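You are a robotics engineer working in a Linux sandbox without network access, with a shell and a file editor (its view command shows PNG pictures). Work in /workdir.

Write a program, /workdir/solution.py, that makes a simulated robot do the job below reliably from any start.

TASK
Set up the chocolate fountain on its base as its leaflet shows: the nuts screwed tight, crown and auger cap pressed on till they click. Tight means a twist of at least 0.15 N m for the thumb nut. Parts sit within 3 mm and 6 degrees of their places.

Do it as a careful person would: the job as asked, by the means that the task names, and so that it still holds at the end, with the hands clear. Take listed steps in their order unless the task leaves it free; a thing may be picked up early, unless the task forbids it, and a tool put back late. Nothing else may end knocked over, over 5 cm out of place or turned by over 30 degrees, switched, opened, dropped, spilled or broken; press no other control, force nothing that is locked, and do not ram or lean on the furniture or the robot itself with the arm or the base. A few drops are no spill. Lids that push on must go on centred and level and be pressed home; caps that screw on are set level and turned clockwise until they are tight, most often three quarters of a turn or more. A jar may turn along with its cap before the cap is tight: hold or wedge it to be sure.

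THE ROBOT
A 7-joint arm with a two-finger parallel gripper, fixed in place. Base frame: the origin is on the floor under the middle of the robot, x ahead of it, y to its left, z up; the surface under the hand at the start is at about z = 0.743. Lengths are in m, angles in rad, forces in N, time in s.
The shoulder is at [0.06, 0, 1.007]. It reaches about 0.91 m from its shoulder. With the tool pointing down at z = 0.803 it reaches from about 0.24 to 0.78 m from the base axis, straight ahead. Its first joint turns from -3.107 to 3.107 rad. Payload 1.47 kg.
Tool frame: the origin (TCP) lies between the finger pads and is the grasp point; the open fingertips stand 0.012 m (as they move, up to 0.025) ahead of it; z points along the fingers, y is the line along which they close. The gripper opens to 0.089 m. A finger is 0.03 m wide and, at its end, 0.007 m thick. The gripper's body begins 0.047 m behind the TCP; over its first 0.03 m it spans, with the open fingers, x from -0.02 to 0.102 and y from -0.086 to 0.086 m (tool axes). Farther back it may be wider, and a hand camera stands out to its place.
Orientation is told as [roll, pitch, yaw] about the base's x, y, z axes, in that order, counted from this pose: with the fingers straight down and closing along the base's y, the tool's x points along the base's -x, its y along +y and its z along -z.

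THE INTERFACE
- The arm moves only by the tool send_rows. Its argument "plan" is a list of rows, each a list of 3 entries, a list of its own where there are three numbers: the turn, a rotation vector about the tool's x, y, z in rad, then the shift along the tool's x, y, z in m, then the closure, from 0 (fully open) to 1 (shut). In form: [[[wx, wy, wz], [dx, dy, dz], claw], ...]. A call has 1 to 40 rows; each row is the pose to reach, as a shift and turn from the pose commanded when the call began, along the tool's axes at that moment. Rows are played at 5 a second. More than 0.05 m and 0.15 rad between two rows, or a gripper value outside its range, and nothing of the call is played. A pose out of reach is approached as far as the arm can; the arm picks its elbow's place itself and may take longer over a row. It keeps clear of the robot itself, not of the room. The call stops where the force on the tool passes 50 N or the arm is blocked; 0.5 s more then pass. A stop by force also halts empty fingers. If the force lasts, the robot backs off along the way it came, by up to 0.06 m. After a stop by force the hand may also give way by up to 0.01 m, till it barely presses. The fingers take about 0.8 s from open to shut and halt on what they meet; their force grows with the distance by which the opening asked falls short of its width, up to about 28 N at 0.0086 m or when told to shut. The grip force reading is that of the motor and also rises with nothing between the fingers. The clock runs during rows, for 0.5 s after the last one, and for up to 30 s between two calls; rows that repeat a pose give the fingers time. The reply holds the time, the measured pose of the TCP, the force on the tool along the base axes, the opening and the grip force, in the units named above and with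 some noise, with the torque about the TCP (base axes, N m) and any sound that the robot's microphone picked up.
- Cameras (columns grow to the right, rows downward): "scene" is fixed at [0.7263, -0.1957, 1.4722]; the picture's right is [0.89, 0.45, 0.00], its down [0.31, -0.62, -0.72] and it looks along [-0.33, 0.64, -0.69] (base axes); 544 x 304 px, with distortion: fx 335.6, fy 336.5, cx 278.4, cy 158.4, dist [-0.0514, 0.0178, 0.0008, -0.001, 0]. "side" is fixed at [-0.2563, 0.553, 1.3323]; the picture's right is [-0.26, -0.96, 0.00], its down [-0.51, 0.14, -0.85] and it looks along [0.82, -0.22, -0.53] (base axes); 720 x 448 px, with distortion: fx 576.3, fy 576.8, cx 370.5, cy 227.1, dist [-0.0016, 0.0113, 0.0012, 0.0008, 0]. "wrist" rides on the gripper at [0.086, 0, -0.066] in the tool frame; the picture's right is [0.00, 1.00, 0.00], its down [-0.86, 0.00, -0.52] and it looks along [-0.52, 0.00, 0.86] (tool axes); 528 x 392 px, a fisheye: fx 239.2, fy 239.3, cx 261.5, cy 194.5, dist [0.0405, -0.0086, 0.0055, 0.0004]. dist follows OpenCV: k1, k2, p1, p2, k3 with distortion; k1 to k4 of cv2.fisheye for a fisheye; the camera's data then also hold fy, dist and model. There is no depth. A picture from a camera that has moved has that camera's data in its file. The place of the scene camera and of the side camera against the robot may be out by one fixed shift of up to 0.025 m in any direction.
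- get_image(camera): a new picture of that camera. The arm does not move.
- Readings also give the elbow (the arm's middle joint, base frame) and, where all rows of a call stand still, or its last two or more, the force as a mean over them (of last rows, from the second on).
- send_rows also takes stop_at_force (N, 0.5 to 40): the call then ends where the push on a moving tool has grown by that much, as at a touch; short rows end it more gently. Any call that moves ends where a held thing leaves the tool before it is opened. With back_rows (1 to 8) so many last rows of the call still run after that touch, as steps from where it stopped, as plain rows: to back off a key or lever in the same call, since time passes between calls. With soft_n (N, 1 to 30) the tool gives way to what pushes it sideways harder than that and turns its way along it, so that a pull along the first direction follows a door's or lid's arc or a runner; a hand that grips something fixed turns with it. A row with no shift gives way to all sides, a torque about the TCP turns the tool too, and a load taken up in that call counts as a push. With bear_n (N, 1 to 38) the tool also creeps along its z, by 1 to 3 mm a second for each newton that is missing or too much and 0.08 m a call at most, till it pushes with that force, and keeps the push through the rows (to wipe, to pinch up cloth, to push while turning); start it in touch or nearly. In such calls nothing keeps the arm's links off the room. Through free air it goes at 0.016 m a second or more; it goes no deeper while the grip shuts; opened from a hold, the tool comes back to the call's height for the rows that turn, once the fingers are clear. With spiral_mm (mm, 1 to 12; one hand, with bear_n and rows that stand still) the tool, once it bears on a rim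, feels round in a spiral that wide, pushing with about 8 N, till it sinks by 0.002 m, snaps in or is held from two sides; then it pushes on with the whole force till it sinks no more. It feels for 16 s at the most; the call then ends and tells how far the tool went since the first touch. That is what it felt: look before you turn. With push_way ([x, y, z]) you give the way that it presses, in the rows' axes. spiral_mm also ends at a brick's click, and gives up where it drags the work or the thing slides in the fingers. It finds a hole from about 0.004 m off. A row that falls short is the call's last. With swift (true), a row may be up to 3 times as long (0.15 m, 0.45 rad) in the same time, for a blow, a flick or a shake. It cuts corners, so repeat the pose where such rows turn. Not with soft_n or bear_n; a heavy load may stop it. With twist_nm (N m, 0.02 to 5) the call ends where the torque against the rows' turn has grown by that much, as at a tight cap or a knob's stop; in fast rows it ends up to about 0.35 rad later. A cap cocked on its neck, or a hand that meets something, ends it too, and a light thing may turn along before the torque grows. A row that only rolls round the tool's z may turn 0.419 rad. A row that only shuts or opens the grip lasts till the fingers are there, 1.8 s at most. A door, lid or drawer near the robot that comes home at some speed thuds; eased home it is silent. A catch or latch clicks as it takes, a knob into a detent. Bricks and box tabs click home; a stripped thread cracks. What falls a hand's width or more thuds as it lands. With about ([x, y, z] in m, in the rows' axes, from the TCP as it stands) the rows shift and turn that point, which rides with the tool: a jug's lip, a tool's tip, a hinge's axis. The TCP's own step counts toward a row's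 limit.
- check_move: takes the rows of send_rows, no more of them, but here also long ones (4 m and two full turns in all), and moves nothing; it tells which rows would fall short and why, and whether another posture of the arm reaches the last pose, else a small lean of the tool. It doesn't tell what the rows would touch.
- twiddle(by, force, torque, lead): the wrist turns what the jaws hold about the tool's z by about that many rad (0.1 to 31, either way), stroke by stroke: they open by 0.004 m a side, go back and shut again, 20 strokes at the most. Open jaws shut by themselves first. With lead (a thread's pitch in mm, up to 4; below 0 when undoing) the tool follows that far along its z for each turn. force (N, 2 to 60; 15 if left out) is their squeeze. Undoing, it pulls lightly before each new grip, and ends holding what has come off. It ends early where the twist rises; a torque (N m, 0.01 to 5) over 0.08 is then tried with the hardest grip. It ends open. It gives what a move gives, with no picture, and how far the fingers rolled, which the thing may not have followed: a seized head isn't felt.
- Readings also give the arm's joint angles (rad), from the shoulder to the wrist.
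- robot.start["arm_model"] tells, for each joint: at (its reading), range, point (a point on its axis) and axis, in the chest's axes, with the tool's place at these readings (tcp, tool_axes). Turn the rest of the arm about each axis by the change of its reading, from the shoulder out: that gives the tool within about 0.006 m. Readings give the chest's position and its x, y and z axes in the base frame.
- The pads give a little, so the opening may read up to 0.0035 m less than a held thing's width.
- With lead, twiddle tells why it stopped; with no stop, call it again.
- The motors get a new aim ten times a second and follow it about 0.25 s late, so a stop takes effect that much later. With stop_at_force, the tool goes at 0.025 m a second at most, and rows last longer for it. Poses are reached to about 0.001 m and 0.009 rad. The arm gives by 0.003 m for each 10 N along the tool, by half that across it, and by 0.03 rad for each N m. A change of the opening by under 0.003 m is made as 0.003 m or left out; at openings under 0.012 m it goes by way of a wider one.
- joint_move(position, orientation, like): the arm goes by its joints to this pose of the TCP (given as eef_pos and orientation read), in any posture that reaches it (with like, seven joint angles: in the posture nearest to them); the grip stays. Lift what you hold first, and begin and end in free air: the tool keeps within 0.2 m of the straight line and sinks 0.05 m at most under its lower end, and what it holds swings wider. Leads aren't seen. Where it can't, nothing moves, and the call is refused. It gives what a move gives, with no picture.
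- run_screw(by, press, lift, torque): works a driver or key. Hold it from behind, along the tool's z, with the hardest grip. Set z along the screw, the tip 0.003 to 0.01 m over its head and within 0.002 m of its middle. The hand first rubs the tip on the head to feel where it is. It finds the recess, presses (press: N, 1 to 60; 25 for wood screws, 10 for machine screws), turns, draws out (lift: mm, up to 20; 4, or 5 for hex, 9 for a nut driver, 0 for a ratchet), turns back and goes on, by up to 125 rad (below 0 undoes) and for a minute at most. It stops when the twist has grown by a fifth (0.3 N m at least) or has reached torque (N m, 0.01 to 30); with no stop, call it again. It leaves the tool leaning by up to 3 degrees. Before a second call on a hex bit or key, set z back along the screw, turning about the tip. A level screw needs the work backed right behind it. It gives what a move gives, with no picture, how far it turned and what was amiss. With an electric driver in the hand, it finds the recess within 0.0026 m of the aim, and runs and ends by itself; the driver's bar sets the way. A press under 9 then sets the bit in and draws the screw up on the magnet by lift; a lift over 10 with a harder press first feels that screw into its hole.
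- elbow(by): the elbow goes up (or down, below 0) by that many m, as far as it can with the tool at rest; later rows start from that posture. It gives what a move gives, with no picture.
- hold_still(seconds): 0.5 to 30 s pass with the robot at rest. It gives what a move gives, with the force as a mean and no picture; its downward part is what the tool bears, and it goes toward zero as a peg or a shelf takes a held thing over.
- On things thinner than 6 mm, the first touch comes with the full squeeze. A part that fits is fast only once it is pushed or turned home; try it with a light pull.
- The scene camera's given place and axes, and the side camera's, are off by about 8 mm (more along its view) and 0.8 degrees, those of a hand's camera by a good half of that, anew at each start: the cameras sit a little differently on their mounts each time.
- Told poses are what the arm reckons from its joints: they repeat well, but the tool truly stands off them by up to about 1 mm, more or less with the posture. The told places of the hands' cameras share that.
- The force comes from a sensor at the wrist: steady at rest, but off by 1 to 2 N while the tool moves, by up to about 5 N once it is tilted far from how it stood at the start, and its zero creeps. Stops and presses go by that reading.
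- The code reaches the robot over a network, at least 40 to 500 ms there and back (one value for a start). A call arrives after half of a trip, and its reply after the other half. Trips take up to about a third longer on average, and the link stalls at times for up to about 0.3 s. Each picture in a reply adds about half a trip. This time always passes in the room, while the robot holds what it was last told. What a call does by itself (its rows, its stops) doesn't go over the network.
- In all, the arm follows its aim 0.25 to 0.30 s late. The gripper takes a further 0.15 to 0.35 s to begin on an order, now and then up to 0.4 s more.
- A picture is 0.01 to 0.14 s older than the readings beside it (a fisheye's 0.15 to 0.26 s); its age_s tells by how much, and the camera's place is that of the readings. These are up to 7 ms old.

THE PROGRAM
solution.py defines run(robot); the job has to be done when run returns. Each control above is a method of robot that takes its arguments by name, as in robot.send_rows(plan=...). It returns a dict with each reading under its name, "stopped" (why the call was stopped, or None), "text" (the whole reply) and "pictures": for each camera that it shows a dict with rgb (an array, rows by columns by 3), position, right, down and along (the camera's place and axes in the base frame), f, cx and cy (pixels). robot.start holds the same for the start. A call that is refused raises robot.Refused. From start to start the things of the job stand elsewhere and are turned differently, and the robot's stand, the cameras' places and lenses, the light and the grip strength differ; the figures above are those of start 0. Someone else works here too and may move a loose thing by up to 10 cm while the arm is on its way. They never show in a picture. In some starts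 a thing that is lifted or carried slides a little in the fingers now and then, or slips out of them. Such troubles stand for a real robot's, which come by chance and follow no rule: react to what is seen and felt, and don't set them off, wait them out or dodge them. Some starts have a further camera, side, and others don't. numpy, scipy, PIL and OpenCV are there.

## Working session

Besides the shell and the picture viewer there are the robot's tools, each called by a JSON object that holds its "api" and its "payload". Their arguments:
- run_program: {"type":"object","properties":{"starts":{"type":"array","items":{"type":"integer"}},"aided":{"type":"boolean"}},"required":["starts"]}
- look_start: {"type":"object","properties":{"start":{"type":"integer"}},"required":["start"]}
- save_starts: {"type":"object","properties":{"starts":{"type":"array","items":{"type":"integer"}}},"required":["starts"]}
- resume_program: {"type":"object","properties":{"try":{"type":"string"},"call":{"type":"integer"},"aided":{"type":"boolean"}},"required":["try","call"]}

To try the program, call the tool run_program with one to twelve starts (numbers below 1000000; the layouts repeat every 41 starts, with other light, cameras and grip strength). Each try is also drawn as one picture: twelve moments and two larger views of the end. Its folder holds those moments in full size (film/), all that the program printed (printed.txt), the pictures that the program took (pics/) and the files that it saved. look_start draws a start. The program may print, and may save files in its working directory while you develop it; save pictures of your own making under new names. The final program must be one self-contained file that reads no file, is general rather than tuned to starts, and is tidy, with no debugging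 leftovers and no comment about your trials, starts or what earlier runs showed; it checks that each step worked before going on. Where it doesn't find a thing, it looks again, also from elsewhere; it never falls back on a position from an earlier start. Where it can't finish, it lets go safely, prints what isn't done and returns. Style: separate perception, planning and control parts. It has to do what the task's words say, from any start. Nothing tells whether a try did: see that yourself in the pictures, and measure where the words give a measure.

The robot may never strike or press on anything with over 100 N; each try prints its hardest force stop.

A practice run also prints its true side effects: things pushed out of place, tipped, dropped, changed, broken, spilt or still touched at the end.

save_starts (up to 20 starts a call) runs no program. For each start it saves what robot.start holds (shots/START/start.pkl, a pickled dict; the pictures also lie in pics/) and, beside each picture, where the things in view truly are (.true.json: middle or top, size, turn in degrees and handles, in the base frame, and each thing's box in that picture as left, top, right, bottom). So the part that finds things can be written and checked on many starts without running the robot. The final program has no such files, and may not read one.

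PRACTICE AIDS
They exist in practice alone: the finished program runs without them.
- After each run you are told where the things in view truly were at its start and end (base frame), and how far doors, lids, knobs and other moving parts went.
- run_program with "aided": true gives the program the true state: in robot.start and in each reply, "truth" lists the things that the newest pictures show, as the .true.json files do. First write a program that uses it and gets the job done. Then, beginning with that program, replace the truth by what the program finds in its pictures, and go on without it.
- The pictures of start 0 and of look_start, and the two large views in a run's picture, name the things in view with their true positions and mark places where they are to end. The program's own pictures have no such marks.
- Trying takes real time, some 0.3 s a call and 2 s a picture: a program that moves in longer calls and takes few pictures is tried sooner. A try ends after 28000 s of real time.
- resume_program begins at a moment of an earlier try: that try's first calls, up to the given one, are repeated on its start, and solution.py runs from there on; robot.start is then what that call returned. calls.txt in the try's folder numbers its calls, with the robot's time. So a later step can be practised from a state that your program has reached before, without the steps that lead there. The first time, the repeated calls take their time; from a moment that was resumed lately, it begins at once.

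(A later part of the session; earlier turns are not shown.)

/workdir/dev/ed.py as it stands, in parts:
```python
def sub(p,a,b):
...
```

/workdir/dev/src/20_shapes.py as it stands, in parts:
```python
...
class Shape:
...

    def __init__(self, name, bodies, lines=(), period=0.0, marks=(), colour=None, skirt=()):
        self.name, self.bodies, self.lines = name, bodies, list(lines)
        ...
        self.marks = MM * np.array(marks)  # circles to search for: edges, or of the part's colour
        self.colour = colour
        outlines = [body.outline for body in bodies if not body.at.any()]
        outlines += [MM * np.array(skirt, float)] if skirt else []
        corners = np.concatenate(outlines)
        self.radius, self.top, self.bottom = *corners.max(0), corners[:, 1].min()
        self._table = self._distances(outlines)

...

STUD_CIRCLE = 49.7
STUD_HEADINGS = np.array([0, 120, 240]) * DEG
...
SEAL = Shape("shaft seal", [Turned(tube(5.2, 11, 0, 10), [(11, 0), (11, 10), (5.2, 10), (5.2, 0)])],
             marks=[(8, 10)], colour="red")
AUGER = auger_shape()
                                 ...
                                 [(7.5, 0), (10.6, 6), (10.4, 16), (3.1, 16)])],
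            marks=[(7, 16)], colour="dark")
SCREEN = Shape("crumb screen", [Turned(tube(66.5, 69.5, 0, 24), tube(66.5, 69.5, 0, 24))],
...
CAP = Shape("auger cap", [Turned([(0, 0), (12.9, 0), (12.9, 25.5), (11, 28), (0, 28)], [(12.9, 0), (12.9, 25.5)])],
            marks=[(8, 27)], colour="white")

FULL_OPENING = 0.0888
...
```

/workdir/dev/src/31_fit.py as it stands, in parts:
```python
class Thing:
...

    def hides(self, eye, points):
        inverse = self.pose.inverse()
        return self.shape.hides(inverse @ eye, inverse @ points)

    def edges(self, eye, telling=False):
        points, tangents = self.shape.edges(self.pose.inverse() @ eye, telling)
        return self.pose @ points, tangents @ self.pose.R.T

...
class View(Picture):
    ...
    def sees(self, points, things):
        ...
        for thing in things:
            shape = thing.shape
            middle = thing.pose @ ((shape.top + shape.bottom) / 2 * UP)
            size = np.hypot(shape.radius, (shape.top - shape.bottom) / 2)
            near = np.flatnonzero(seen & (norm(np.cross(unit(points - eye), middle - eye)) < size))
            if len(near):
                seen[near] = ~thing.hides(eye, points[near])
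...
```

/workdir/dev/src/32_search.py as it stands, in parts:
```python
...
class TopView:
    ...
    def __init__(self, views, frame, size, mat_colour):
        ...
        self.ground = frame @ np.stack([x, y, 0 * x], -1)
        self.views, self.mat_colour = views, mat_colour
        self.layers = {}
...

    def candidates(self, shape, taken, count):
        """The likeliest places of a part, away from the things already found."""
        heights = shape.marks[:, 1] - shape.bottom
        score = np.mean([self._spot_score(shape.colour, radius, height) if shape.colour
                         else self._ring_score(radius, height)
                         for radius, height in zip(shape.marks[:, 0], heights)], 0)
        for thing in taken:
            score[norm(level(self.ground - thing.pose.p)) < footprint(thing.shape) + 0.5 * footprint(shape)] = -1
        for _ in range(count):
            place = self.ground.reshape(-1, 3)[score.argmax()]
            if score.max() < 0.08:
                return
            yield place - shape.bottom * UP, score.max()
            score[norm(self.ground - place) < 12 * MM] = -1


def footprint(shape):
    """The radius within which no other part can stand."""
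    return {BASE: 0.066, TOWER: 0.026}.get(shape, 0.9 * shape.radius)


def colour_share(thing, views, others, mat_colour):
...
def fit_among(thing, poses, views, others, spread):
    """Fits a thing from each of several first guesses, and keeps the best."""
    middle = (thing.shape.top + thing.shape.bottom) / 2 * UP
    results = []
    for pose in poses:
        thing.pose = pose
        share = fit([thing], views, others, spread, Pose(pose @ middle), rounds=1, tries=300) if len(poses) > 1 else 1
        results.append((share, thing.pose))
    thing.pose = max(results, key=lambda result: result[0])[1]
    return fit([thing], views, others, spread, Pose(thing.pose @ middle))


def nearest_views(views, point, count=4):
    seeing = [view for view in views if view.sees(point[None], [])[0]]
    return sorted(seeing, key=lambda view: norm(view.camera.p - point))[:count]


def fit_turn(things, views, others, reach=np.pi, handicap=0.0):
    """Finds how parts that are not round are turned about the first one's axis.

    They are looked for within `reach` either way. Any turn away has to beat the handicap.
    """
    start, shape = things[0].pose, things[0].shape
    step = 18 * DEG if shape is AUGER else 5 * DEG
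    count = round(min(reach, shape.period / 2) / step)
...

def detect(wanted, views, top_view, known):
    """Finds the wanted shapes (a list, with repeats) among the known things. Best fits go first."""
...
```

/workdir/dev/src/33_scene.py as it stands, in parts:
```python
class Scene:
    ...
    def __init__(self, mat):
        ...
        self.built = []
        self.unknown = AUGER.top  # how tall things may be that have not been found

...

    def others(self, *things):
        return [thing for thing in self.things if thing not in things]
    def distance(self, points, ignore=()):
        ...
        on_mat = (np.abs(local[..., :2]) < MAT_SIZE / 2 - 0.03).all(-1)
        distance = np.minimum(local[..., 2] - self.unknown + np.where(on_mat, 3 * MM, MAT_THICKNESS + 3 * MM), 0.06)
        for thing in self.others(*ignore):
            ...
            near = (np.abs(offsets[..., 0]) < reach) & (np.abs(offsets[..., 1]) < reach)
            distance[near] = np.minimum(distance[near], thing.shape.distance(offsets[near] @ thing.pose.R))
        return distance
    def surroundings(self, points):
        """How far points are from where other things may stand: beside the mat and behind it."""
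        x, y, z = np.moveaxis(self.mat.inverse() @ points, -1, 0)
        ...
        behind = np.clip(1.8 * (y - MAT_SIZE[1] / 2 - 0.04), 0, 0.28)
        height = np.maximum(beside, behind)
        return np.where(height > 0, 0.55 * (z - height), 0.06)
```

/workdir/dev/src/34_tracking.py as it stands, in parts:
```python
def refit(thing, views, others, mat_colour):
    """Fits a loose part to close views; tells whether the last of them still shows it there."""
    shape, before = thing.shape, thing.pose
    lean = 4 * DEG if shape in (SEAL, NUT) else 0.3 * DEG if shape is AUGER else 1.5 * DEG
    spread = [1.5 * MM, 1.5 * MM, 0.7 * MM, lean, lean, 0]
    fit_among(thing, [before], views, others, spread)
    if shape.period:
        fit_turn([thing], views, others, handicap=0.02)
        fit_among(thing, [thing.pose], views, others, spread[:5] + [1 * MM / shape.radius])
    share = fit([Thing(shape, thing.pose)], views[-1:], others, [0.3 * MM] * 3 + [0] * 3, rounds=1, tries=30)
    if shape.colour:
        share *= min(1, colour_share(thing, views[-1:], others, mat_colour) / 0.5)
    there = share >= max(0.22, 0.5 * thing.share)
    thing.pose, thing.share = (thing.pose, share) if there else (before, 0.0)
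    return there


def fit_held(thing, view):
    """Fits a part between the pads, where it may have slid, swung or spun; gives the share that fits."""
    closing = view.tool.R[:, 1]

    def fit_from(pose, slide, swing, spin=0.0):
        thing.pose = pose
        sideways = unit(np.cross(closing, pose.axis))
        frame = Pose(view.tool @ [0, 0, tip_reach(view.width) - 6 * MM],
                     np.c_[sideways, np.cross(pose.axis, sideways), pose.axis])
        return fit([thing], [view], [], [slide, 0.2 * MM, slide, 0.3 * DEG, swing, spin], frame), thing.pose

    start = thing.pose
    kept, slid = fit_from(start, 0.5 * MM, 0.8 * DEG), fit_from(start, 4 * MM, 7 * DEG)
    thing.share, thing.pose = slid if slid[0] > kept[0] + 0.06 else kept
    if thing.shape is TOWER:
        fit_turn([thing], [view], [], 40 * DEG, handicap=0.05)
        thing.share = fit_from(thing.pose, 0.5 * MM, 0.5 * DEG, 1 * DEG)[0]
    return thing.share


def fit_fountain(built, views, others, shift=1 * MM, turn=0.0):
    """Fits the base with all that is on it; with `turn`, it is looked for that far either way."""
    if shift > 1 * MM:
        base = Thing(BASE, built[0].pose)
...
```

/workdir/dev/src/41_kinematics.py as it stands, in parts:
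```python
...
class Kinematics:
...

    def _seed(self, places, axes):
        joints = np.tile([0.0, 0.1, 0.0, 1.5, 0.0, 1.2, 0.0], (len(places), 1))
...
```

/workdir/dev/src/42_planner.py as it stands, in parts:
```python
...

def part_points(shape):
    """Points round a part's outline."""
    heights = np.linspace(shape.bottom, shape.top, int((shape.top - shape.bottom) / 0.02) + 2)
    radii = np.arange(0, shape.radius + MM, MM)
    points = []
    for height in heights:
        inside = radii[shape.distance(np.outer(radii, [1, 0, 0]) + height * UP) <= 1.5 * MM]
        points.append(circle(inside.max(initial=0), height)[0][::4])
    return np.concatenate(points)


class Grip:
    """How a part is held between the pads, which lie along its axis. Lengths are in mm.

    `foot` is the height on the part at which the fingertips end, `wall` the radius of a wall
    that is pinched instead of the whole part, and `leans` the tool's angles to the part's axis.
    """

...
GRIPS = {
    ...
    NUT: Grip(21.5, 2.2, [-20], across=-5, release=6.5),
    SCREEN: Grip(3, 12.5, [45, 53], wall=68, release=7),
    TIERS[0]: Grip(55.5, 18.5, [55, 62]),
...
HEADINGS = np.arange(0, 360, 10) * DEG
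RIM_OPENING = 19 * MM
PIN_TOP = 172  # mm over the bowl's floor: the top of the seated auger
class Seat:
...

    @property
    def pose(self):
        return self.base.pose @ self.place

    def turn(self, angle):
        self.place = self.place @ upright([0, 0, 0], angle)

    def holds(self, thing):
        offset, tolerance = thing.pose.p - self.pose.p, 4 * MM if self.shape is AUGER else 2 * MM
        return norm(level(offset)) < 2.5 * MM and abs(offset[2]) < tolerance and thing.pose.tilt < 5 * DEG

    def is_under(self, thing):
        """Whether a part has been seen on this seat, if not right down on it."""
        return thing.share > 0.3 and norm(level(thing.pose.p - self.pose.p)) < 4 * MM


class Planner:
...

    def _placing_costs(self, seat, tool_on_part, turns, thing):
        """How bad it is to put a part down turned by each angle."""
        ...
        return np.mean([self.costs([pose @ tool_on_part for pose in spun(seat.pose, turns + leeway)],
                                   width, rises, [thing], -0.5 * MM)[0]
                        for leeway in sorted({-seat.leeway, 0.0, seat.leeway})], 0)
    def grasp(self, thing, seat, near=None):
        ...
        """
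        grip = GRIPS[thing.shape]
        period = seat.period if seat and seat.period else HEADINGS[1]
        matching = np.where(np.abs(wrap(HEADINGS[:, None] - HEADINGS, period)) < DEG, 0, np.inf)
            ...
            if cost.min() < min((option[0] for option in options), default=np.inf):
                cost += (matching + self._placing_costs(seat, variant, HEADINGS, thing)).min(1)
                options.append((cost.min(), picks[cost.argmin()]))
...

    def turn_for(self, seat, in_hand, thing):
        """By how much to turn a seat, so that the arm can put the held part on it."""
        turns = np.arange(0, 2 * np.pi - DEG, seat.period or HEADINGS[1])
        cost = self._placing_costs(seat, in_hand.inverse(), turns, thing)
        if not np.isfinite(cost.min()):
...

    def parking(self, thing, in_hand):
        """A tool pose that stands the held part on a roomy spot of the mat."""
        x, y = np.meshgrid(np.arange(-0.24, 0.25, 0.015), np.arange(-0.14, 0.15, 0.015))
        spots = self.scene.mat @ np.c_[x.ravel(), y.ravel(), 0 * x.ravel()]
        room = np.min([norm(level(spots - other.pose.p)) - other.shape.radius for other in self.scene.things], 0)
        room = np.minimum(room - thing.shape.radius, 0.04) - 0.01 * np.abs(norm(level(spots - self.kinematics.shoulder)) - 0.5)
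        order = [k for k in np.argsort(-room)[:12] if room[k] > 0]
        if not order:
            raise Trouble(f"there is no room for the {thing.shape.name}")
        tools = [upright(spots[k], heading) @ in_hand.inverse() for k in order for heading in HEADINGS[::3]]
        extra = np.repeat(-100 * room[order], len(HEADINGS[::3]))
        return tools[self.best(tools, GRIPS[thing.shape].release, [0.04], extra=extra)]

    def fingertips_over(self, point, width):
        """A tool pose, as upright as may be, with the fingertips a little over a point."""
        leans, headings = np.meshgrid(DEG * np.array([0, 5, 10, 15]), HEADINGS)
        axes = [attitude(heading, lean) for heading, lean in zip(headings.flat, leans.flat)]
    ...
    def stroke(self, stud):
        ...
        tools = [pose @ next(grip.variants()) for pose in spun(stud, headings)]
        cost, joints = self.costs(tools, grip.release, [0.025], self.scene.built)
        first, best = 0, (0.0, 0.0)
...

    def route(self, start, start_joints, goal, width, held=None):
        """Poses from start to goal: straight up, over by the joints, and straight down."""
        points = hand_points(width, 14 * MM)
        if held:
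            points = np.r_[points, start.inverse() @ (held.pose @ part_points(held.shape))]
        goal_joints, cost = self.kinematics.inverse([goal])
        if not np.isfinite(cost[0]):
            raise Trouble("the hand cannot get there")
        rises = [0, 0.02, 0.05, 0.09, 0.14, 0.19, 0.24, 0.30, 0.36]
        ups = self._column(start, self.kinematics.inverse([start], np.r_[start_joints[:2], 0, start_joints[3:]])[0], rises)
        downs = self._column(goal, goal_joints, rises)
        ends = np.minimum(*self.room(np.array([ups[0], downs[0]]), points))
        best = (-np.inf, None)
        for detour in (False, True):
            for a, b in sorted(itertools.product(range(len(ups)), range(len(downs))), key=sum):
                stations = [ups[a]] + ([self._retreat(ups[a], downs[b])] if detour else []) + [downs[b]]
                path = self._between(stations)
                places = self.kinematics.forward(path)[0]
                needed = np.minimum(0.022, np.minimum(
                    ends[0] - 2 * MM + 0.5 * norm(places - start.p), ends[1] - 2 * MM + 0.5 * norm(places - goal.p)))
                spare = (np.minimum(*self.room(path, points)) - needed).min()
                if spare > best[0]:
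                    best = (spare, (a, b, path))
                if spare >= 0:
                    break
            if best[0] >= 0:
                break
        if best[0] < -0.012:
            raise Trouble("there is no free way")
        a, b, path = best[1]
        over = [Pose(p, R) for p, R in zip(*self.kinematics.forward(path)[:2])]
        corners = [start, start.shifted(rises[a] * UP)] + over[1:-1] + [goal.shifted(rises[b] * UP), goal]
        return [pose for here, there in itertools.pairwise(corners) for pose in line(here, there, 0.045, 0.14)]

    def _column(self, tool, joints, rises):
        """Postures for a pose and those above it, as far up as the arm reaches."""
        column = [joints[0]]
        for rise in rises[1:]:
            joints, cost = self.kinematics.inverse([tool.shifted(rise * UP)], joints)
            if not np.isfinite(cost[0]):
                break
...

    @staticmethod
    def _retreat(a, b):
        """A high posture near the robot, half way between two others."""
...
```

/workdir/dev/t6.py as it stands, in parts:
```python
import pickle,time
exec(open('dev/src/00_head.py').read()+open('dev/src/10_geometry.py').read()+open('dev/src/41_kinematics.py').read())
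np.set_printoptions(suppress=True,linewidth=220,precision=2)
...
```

```bash
cd /workdir && cp -r dev/src dev/src_026
python3 - <<'EOF'
exec(open('/workdir/dev/ed.py').read())
# ---- shapes
f='20_shapes.py'
sub(f,"marks=(), colour=None, skirt=()):","marks=(), colour=None, skirt=(), rests=()):")
sub(f,"""        self.colour = colour
""","""        self.colour = colour
        self.rests = DEG * np.array(rests)  # for small parts: the tilts at which they can lie still
""")
sub(f,"""        corners = np.concatenate(outlines)
        self.radius, self.top, self.bottom = *corners.max(0), corners[:, 1].min()
""","""        self.corners = np.concatenate(outlines)
        self.radius, self.top, self.bottom = *self.corners.max(0), self.corners[:, 1].min()
        self.middle = (self.top + self.bottom) / 2 * UP
""")
sub(f,'''    def edges(self, eye, telling=False):
        """The edges as seen''','''    def depth(self, tilt):
        """How far its lowest point is under its middle when it is tilted."""
        return ((self.corners - self.middle[1:]) @ [np.sin(tilt), -np.cos(tilt)]).max()

    def edges(self, eye, telling=False):
        """The edges as seen''')
sub(f,"STUD_CIRCLE = 49.7","STUD_CIRCLE = 49.0")
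sub(f,'marks=[(8, 10)], colour="red")','marks=[(8, 10)], colour="red", rests=[0, 90])')
sub(f,'marks=[(7, 16)], colour="dark")','marks=[(7, 16)], colour="dark", rests=[0, 54, 90, 180])')
sub(f,'''marks=[(8, 27)], colour="white")
''','''marks=[(8, 27)], colour="white", rests=[0, 90])
SMALL = [CAP, SEAL, NUT]
''')
# ---- fit
f='31_fit.py'
sub(f,'''    def hides(self, eye, points):
        inverse''','''    @property
    def middle(self):
        return self.pose @ self.shape.middle

    @property
    def toppled(self):
        return self.shape in SMALL and self.pose.tilt > 30 * DEG

    def distance(self, points):
        local = self.pose.inverse() @ points
        distance = self.shape.distance(local)
        return np.maximum(distance, -local[..., 2]) if self.toppled else distance

    def hides(self, eye, points):
        inverse''')
sub(f,'''            shape = thing.shape
            middle = thing.pose @ ((shape.top + shape.bottom) / 2 * UP)
            size = np.hypot(shape.radius, (shape.top - shape.bottom) / 2)
            near = np.flatnonzero(seen & (norm(np.cross(unit(points - eye), middle - eye)) < size))
''','''            size = np.hypot(thing.shape.radius, (thing.shape.top - thing.shape.bottom) / 2)
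            near = np.flatnonzero(seen & (norm(np.cross(unit(points - eye), thing.middle - eye)) < size))
''')
# ---- search
f='32_search.py'
between(f,'    def candidates(','def footprint','''    def candidates(self, shape, taken, count):
        """The likeliest places of a part, away from the things already found."""
        heights = shape.marks[:, 1] - shape.bottom
        score = np.mean([self._spot_score(shape.colour, radius, height) if shape.colour
                         else self._ring_score(radius, height)
                         for radius, height in zip(shape.marks[:, 0], heights)], 0)
        for thing in taken:
            score[norm(level(self.ground - thing.pose.p)) < footprint(thing.shape) + 0.5 * footprint(shape)] = -1
        for _ in range(count):
            place = self.ground.reshape(-1, 3)[score.argmax()]
            if score.max() < 0.08:
                return
            yield place - shape.bottom * UP
            score[norm(self.ground - place) < 12 * MM] = -1

    def margin(self, point):
        """How far a point is inside the outline of the area."""
        return (self.size / 2 - np.abs(self.frame.inverse() @ point)[:2]).min()


''')
sub(f,"self.views, self.mat_colour = views, mat_colour","self.views, self.frame, self.size, self.mat_colour = views, frame, size, mat_colour")
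sub(f,'''    middle = (thing.shape.top + thing.shape.bottom) / 2 * UP
    results = []
    for pose in poses:
        thing.pose = pose
        share = fit([thing], views, others, spread, Pose(pose @ middle), rounds=1, tries=300) if len(poses) > 1 else 1
        results.append((share, thing.pose))
    thing.pose = max(results, key=lambda result: result[0])[1]
    return fit([thing], views, others, spread, Pose(thing.pose @ middle))
''','''    results = []
    for pose in poses:
        thing.pose = pose
        share = fit([thing], views, others, spread, Pose(thing.middle), rounds=1, tries=300) if len(poses) > 1 else 1
        results.append((share, thing.pose))
    thing.pose = max(results, key=lambda result: result[0])[1]
    return fit([thing], views, others, spread, Pose(thing.middle))


def fit_rest(thing, views, others, share):
    """Tries the other ways in which a small part may lie. A toppled one has to fit clearly better."""
    shape, results = thing.shape, [(share - 0.07 * thing.toppled, share, thing.pose)]
    for tilt in shape.rests:
        turns = [rotation(tilt * way) for way in direction(np.arange(0, 360, 30 if 0 < tilt < np.pi else 360) * DEG)]
        other = Thing(shape, thing.pose)
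        share = fit_among(other, [Pose(thing.middle - R @ shape.middle, R) for R in turns], views, others,
                          [2 * MM, 2 * MM, 2 * MM, 8 * DEG, 8 * DEG, 8 * DEG])
        results.append((share - 0.07 * other.toppled - 0.02, share, other.pose))
    _, share, thing.pose = max(results, key=lambda result: result[0])
    return share
''')
between(f,'def detect(',None,'''def detect(wanted, views, top_view, known, floor=()):
    """Finds the wanted shapes (a list, with repeats) among the known things. Best fits go first.

    `floor` are further things, on which the parts may stand. Beside the mat a fit has to be better.
    """
    found = []
    for group in ([BASE], [TOWER], [SCREEN], TIERS + [CROWN], [AUGER], SMALL):
        options, others = [], known + found + list(floor)
        for shape in (shape for shape in group if shape in wanted):
            for place in top_view.candidates(shape, known + found, 3 + len(group) // 2 + wanted.count(shape)):
                thing = Thing(shape, Pose(place))
                near = nearest_views(views, place + shape.top * UP, others)
                share = settle(thing, near, others)
                if shape in SMALL and colour_share(thing, near, others, top_view.mat_colour) > 0.3:
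                    share = fit_rest(thing, near, others, share)
                if shape.colour:
                    share *= min(1, colour_share(thing, near, others, top_view.mat_colour) / 0.6)
                options.append((share, thing))
        for share, thing in sorted(options, key=lambda option: -option[0]):
            free = all(norm(level(thing.middle - other.middle)) > 0.8 * (footprint(thing.shape) + footprint(other.shape))
                       for other in found)
            least = 0.45 if top_view.margin(thing.middle) < 0.08 else 0.35 if thing.shape in SMALL else 0.3
            if share > least and free and sum(other.shape is thing.shape for other in found) < wanted.count(thing.shape):
                thing.share = share
                found.append(thing)
    return found


''')
sub(f,'''def nearest_views(views, point, count=4):
    seeing = [view for view in views if view.sees(point[None], [])[0]]''','''def nearest_views(views, point, others=(), count=4):
    seeing = [view for view in views if view.sees(point[None], others)[0]]''')
# ---- scene
f='33_scene.py'
sub(f,'''    def others(self''','''    def bowl_view(self, views):
        return TopView(views, Pose(self.base.pose.p), np.array([0.16, 0.16]), self.mat_colour)

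    def others(self''')
sub(f,"local[..., 2] - self.unknown + np.where","local[..., 2] + np.where")
sub(f,"thing.shape.distance(offsets[near] @ thing.pose.R))","thing.distance(points[near]))")
sub(f,'"""How far points are from where other things may stand: beside the mat and behind it."""','"""How far points are from where unknown things may stand: on the mat, beside it and behind it."""')
sub(f,"height = np.maximum(beside, behind)","height = np.maximum(np.maximum(beside, behind), self.unknown)")
sub(f,"self.unknown = AUGER.top  # how tall things may be that have not been found","self.unknown = 0.0  # how far up to beware of parts that have not been found")
# ---- tracking
f='34_tracking.py'
between(f,'def refit(',None,'''def refit(thing, views, others, mat_colour):
    """Fits a loose part to close views; tells whether the last of them still shows it there."""
    shape, before = thing.shape, thing.pose
    lean = 4 * DEG if shape in (SEAL, NUT) else 0.3 * DEG if shape is AUGER else 1.5 * DEG
    spread = [1.5 * MM, 1.5 * MM, 0.7 * MM, lean, lean, lean * thing.toppled]
    share = fit_among(thing, [before], views, others, spread)
    if shape in SMALL and share < 0.8 * thing.share:
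        fit_rest(thing, views, others, share)
    if shape.period:
        fit_turn([thing], views, others, handicap=0.02)
        fit_among(thing, [thing.pose], views, others, spread[:5] + [1 * MM / shape.radius])
    share = fit([Thing(shape, thing.pose)], views[-1:], others, [0.3 * MM] * 3 + [0] * 3, rounds=1, tries=30)
    if shape in SMALL:
        share *= min(1, colour_share(thing, views[-1:], others, mat_colour) / 0.5)
    there = share >= max(0.3 if shape in SMALL else 0.22, 0.5 * thing.share)
    thing.pose, thing.share = (thing.pose, share) if there else (before, 0.0)
    return there


def fit_held(thing, view):
    """Fits a part between the pads, where it may have slid, swung or spun; gives the share that fits."""
    closing, pinch = view.tool.R[:, 1], view.tool @ [0, 0, tip_reach(view.width) - 6 * MM]

    def fit_from(pose, slide, swing, spin=0.0):
        thing.pose = pose
        sideways = unit(np.cross(closing, pose.axis))
        frame = Pose(pinch, np.c_[sideways, np.cross(pose.axis, sideways), pose.axis])
        return fit([thing], [view], [], [slide, 0.2 * MM, slide, 0.3 * DEG, swing, spin], frame), thing.pose

    start = thing.pose
    results = [(0.0, fit_from(start, 0.5 * MM, 0.8 * DEG)), (0.06, fit_from(start, 4 * MM, 7 * DEG))]
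    if max(share for _, (share, _) in results) < 0.85 * thing.share:
        results += [(0.12, fit_from(start.turned(swing * DEG * closing, pinch), 4 * MM, 5 * DEG))
                    for swing in (-36, -24, -12, 12, 24, 36)]
    thing.share, thing.pose = max(results, key=lambda result: result[1][0] - result[0])[1]
    if thing.shape is TOWER:
        fit_turn([thing], [view], [], 40 * DEG, handicap=0.05)
        thing.share = fit_from(thing.pose, 0.5 * MM, 0.5 * DEG, 1 * DEG)[0]
    return thing.share


def fit_fountain(built, views, others, shift=1 * MM, turn=0.0):
    """Fits the base with all that is on it; with `turn`, it is looked for that far either way.

    Once the studs are covered, its turn neither shows nor matters.
    """
    studs_show = all(thing.shape is not SCREEN for thing in built)
    if shift > 1 * MM:
        base = Thing(BASE, built[0].pose)
        fit([base], views, others + built[1:], [shift, shift, 0.3 * MM, 0, 0, 0])
        carry(built, base.pose)
    if turn and studs_show:
        fit_turn(built, views, others, turn)
    return fit(built, views, others, [1 * MM, 1 * MM, 0.3 * MM, 0, 0, (2.5 if turn else 1.5) * DEG * studs_show])


def fit_seated(thing, seat, views, others):
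    """Fits a part that was put on its seat, or that has clearly stayed too high over it."""
    lean = min(2 * DEG, 1.5 * MM / thing.shape.radius, 3 * MM / thing.shape.top)
    results = []
    for rise in np.arange(0, 13, 3) * MM:
        share = fit_among(thing, [seat.shifted(rise * UP)], views, others, [0.5 * MM, 0.5 * MM, 1 * MM, lean, lean, 0])
        results.append((share - 0.04 * bool(rise), share, thing.pose))
    _, thing.share, thing.pose = max(results, key=lambda result: result[0])
    return thing.share


''')
# ---- kinematics
f='41_kinematics.py'
sub(f,'''    def _seed(self, places''','''    def plain(self, pose, joints):
        """The posture with the elbow up that stands in for the arm's true one at a pose."""
        seed = self._seed(pose.p[None], pose.R[None])
        seed[:, 3:] = joints[3:]
        near, cost = self.inverse([pose], seed)
        return (near if np.isfinite(cost[0]) else self.inverse([pose])[0])[0]

    def _seed(self, places''')
# ---- planner
f='42_planner.py'
between(f,'def part_points(','class Grip','''def part_points(shape):
    """Points round a part's outline and on its underside."""
    heights = np.linspace(shape.bottom, shape.top, int((shape.top - shape.bottom) / 0.02) + 2)
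    radii = np.arange(0, shape.radius + MM, MM)
    points = [circle(radius, shape.bottom)[0][::4] for radius in np.arange(4 * MM, shape.radius - 5 * MM, 12 * MM)]
    for height in heights:
        inside = radii[shape.distance(np.outer(radii, [1, 0, 0]) + height * UP) <= 1.5 * MM]
        points.append(circle(inside.max(initial=0), height)[0][::4])
    return np.concatenate(points)


def righting_lean(axis):
    """The tool's lean at which a direction in the tool frame points up."""
    return np.arctan2(axis[0], -axis[2])


''')
sub(f,"SCREEN: Grip(3, 12.5,","SCREEN: Grip(3, 13.5,")
sub(f,"RIM_OPENING = 19 * MM","LEANS = (-30 * DEG, 65 * DEG)  # between these the hand clears the table\nRIM_OPENING = 19 * MM")
sub(f,"offset, tolerance = thing.pose.p - self.pose.p, 4 * MM if self.shape is AUGER else 2 * MM","offset, tolerance = thing.pose.p - self.pose.p, {AUGER: 4, NUT: 3}.get(self.shape, 2.3) * MM")
sub(f,"def _placing_costs(self, seat, tool_on_part, turns, thing):","def _placing_costs(self, seat, tool_on_part, turns, thing, margin):")
sub(f,"width, rises, [thing], -0.5 * MM)[0]","width, rises, [thing], margin)[0]")
sub(f,"self._placing_costs(seat, variant, HEADINGS, thing))","self._placing_costs(seat, variant, HEADINGS, thing, -0.5 * MM))")
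sub(f,"self._placing_costs(seat, in_hand.inverse(), turns, thing)","self._placing_costs(seat, in_hand.inverse(), turns, thing, -3.5 * MM)")
sub(f,'''        grip = GRIPS[thing.shape]
        period =''','''        if thing.toppled:
            return self._grasp_toppled(thing, near)
        grip = GRIPS[thing.shape]
        period =''')
sub(f,'''    def turn_for(self''','''    def _grasp_toppled(self, thing, near):
        """The tool's pose across a toppled part, such that leaning the hand stands it up best."""
        grip, pose = GRIPS[thing.shape], thing.pose
        waist = pose @ ((11 * MM if thing.shape is NUT else thing.shape.middle[2]) * UP)
        height = waist[2] - thing.middle[2] + thing.shape.depth(pose.tilt) - 1.5 * MM
        headings = heading_of(pose.axis) + (HEADINGS if pose.tilt > 165 * DEG else DEG * np.array([0, 15, 165, 180, 195, 345]))
        tools, extra = [], []
        for heading, lean, across in itertools.product(headings, DEG * np.array([-20, -10, 0, 15, 30]), MM * np.array([-8, 0, 7])):
            def corner_dip(lean):
                return 16 * MM * abs(np.sin(lean)) + across * np.sin(lean)

            axes, deep = attitude(heading, lean), min((height - corner_dip(lean)) / np.cos(lean), 9 * MM)
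            if deep > 1 * MM:
                axis = pose.axis @ axes
                end = np.clip(righting_lean(axis), *LEANS)
                tools.append(Pose(waist - axes @ [across, 0, tip_reach(grip.width) - deep], axes))
                extra.append(abs(righting_lean(axis) - end) / (10 * DEG) + (corner_dip(end) - deep) / (6 * MM)
                             + 8 * abs(axis[1]) + (2 * near.gap(tools[-1])[1] if near else 0))
        if not tools:
            raise Trouble(f"the {thing.shape.name} lies too flat to be taken")
        return tools[self.best(tools, grip.opening, [grip.lift, grip.lift + 0.03], [thing], np.array(extra))]

    def turn_for(self''')
between(f,'    def parking(','    def fingertips_over','''    def parking(self, thing, in_hand):
        """A tool pose that stands the held part on a roomy spot of the mat, as upright as may be."""
        x, y = np.meshgrid(np.arange(-0.24, 0.25, 0.015), np.arange(-0.14, 0.15, 0.015))
        spots = self.scene.mat @ np.c_[x.ravel(), y.ravel(), 0 * x.ravel()]
        room = np.min([norm(level(spots - other.middle)) - other.shape.radius for other in self.scene.things], 0)
        room = np.minimum(room - thing.shape.radius, 0.05) - 0.03 * np.abs(norm(level(spots - self.kinematics.shoulder)) - 0.48)
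        order = [k for k in np.argsort(-room)[:20] if room[k] > 0]
        if not order:
            raise Trouble(f"there is no room for the {thing.shape.name}")
        width, axes = GRIPS[thing.shape].release, attitude(0, np.clip(righting_lean(in_hand.axis), *LEANS))
        lowest = (np.r_[hand_points(width, 14 * MM), in_hand @ part_points(thing.shape)] @ axes[2]).min()
        tool = Pose(-level(axes @ (in_hand @ thing.shape.middle)) - lowest * UP, axes)
        tools = [upright(spots[k], heading) @ tool for k in order for heading in HEADINGS[::2]]
        return tools[self.best(tools, width, [0.04], extra=np.repeat(-100 * room[order], len(HEADINGS[::2])))]

''')
sub(f,"self.costs(tools, grip.release, [0.025], self.scene.built)","self.costs(tools, grip.release, [0.025], self.scene.things)")
between(f,'    def route(','    @staticmethod\n    def _retreat','''    def route(self, start, start_joints, goal, width, held=None):
        """Poses from start to goal: straight up, over by the joints, and straight down."""
        points = hand_points(width, 14 * MM)
        if held:
            points = np.r_[points, start.inverse() @ (held.pose @ part_points(held.shape))]
        goal_joints, cost = self.kinematics.inverse([goal])
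        if not np.isfinite(cost[0]):
            raise Trouble("the hand cannot get there")
        rises = [0, 0.02, 0.05, 0.09, 0.14, 0.19, 0.24, 0.30, 0.36]
        ups = self._column(start, self.kinematics.plain(start, start_joints), rises)
        downs = self._column(goal, goal_joints[0], rises)
        ends = np.minimum(*self.room(np.array([ups[0], downs[0]]), points))
        best = (-np.inf, None)
        pairs = sorted(itertools.product(range(len(ups)), range(len(downs))), key=sum)
        for detour, (a, b) in itertools.product((False, True), pairs):
            path = self._between([ups[a]] + ([self._retreat(ups[a], downs[b])] if detour else []) + [downs[b]])
            path, tilt = self._kept_upright(path, held.pose.axis @ start.R) if held else (path, 0.0)
            places = self.kinematics.forward(path)[0]
            needed = np.minimum(0.022, np.minimum(
                ends[0] - 2 * MM + 0.5 * norm(places - start.p), ends[1] - 2 * MM + 0.5 * norm(places - goal.p)))
            spare = min((np.minimum(*self.room(path, points)) - needed).min(), 0.0) - 0.012 * tilt
            if spare > best[0]:
                best = (spare, (a, b, path))
            if spare == 0:
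                break
        if best[0] < -0.012:
            raise Trouble("there is no free way")
        a, b, path = best[1]
        over = [Pose(p, R) for p, R in zip(*self.kinematics.forward(path)[:2])]
        corners = [start, start.shifted(rises[a] * UP)] + over[1:-1] + [goal.shifted(rises[b] * UP), goal]
        return [pose for here, there in itertools.pairwise(corners) for pose in line(here, there, 0.045, 0.14)]

    def _column(self, tool, joints, rises):
        """Postures for a pose and those above it, as far up as the arm reaches."""
        column = [joints]
        for rise in rises[1:]:
            joints, cost = self.kinematics.inverse([tool.shifted(rise * UP)], column[-1])
            if not np.isfinite(cost[0]):
                break
            column.append(joints[0])
        return column

    def _kept_upright(self, path, axis):
        """Bends a path, so that a held part tilts little more on the way than at the ends.

        Where the arm cannot do that, the path stays. Also gives the tilt that is then too much.
        """
        p, R = self.kinematics.forward(path)[:2]
        tilts = np.arccos(np.clip((R @ axis)[:, 2], -1, 1))
        excess = np.clip(tilts - max(tilts[0], tilts[-1]) - 8 * DEG, 0, None)
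        if not excess.any():
            return path, 0.0
        righted = rotation(excess[:, None] * unit(np.cross(R @ axis, UP))) @ R
        joints, cost = self.kinematics.inverse([Pose(*pose) for pose in zip(p, righted)], path)
        if np.isfinite(cost[excess > 0]).all() and np.abs(np.diff(joints, axis=0)).max() < 0.5:
            return joints, 0.0
        return path, excess.max()

''')
EOF
cat > dev/t32.py <<'EOF'
exec(open('/workdir/dev/lib.py').read())
# routes of all carries in run 026
for s in map(int,sys.argv[1:]):
    run=f'026_start{s}'; prev=None; out=[]
    for k in range(nviews(run)-1):
        v=lv(run,k)
        if v.held and not (prev and prev.held):
            v2=lv(run,k+1)
            if v2.held and norm(v2.tool.p-v.tool.p)>.02:
                K,sc,P=planner_of(v,s); th=v.held; ih=v.tool.inverse()@th.pose; t0=time.time()
                try:
                    poses=P.route(v.tool,K.inverse([v.tool])[0][0],v2.tool,v.width,th)
                    out.append('%s n%d t%.0f z%.0f %.1fs'%(th.shape.name[:7],len(poses),max((p@ih).tilt for p in poses)/DEG,max(p.p[2] for p in poses)*1e3,time.time()-t0))
                except Trouble as e: out.append(th.shape.name+' !!'+str(e))
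        prev=v
    print(s,' | '.join(out))
EOF
python3 dev/t32.py 0 1 2 3 4 5 7 8 10 2>&1 | head -30
```

```text
0 shaft s n27 t7 z952 0.2s | auger n8 t0 z997 0.1s | tower n14 t1 z1251 0.1s | thumb n n25 t19 z1109 0.1s | thumb n n51 t28 z1110 2.7s | thumb n n29 t12 z1271 0.2s | crumb s n15 t1 z1132 0.1s | largest n34 t8 z1271 0.7s | large t n16 t5 z1091 0.1s | small t n13 t2 z1134 0.1s | smalles n30 t9 z1184 0.3s | crown n23 t8 z1216 0.2s | auger c n24 t10 z1178 0.1s
1 shaft s n15 t4 z1004 0.1s | auger n24 t8 z1118 0.1s | tower n22 t10 z1271 0.1s | thumb n n49 t11 z1111 0.5s | thumb n n11 t5 z954 0.1s | thumb n n14 t4 z1006 0.1s | crumb s n54 t9 z1133 0.3s | largest n16 t6 z1128 0.1s | large t n37 t9 z1271 0.5s | small t n12 t2 z1091 0.1s | smalles n19 t9 z1233 0.2s | crown n18 t8 z1118 0.2s | auger c n22 t10 z1129 0.1s
2 shaft s n18 t2 z901 0.1s | auger n28 t9 z1119 0.1s | tower n19 t8 z1253 0.1s | thumb n n15 t2 z975 0.1s | thumb n n46 t11 z1111 0.3s | thumb n n21 t3 z1010 0.1s | crumb s n44 t9 z1271 0.3s | largest n17 t8 z1128 0.1s | large t n61 t11 z1188 0.7s | small t n13 t2 z1091 0.1s | smalles n14 t2 z1092 0.1s | crown n23 t10 z1168 0.1s | auger c n20 t11 z1129 0.1s
3 shaft s n49 t9 z966 0.1s | auger n26 t8 z1028 0.1s | tower n15 t1 z1182 0.3s | tower n16 t1 z1189 0.1s | thumb n n24 t7 z1006 0.1s | thumb n n41 t12 z1168 0.5s | thumb n n24 t17 z1060 0.1s | crumb s n53 t9 z1233 0.3s | largest n37 t9 z1271 1.0s | large t n16 t2 z1131 0.1s | small t n36 t9 z1271 0.4s | smalles n14 t2 z1092 0.1s | crown n21 t9 z1168 0.2s | auger c n20 t10 z1129 0.1s
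4 shaft s n18 t3 z1012 0.1s | auger n26 t8 z1028 0.1s | tower n13 t2 z1212 0.1s | thumb n n26 t5 z1010 0.1s | thumb n n14 t3 z1009 0.1s | thumb n n48 t12 z1168 0.6s | crumb s n57 t9 z1183 0.3s | largest n39 t8 z1271 0.7s | large t n66 t10 z1188 0.6s | small t n13 t4 z1090 0.1s | smalles n12 t1 z1064 0.1s | crown n22 t9 z1167 0.2s | auger c n24 t10 z1129 0.3s
5 shaft s n12 t2 z901 0.1s | auger n27 t8 z1027 0.1s | tower n23 t8 z1301 0.1s | thumb n n50 t11 z1169 0.5s | thumb n n25 t9 z1059 0.2s | thumb n n14 t3 z1009 0.1s | crumb s n56 t9 z1132 0.4s | largest n36 t8 z1271 0.6s | large t n16 t4 z1089 0.1s | small t n34 t9 z1271 0.3s | smalles n40 t9 z1093 0.3s | crown n26 t6 z1075 0.3s | auger c n23 t10 z1177 0.1s
7 shaft s n11 t4 z927 0.0s | auger n24 t8 z1118 0.1s | tower n20 t50 z1272 0.2s | tower n33 t8 z1351 0.3s | tower n15 t1 z1210 0.3s | thumb n n29 t7 z1009 0.1s | thumb n n9 t3 z953 0.1s | thumb n n12 t2 z1009 0.0s | crumb s n57 t8 z1182 0.3s | largest n39 t9 z1272 0.9s | large t n67 t10 z1187 0.6s | small t n42 t9 z1272 0.4s | smalles n13 t1 z1062 0.1s | crown n15 t6 z1078 0.2s | auger c n19 t10 z1131 0.1s
8 shaft s n16 t1 z1000 0.1s | auger n23 t8 z1119 0.1s | tower n26 t52 z1272 0.4s | thumb n n31 t8 z1010 0.1s | thumb n n22 t5 z1058 0.1s | thumb n n26 t17 z1061 0.1s | crumb s n57 t9 z1183 0.3s | largest n40 t9 z1272 1.0s | large t n47 t9 z1272 0.5s | small t n54 t9 z1092 0.5s | smalles n46 t9 z1093 0.4s | crown n23 t9 z1166 0.1s | auger c n22 t10 z1129 0.3s
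10 shaft s n15 t5 z951 0.1s | auger n26 t8 z1027 0.1s | tower n14 t4 z1212 0.1s | thumb n n10 t1 z1009 0.1s | thumb n n25 t18 z1009 0.1s | thumb n n39 t11 z1004 1.5s | crumb s n51 t10 z1130 0.3s | largest n16 t6 z1126 0.1s
```

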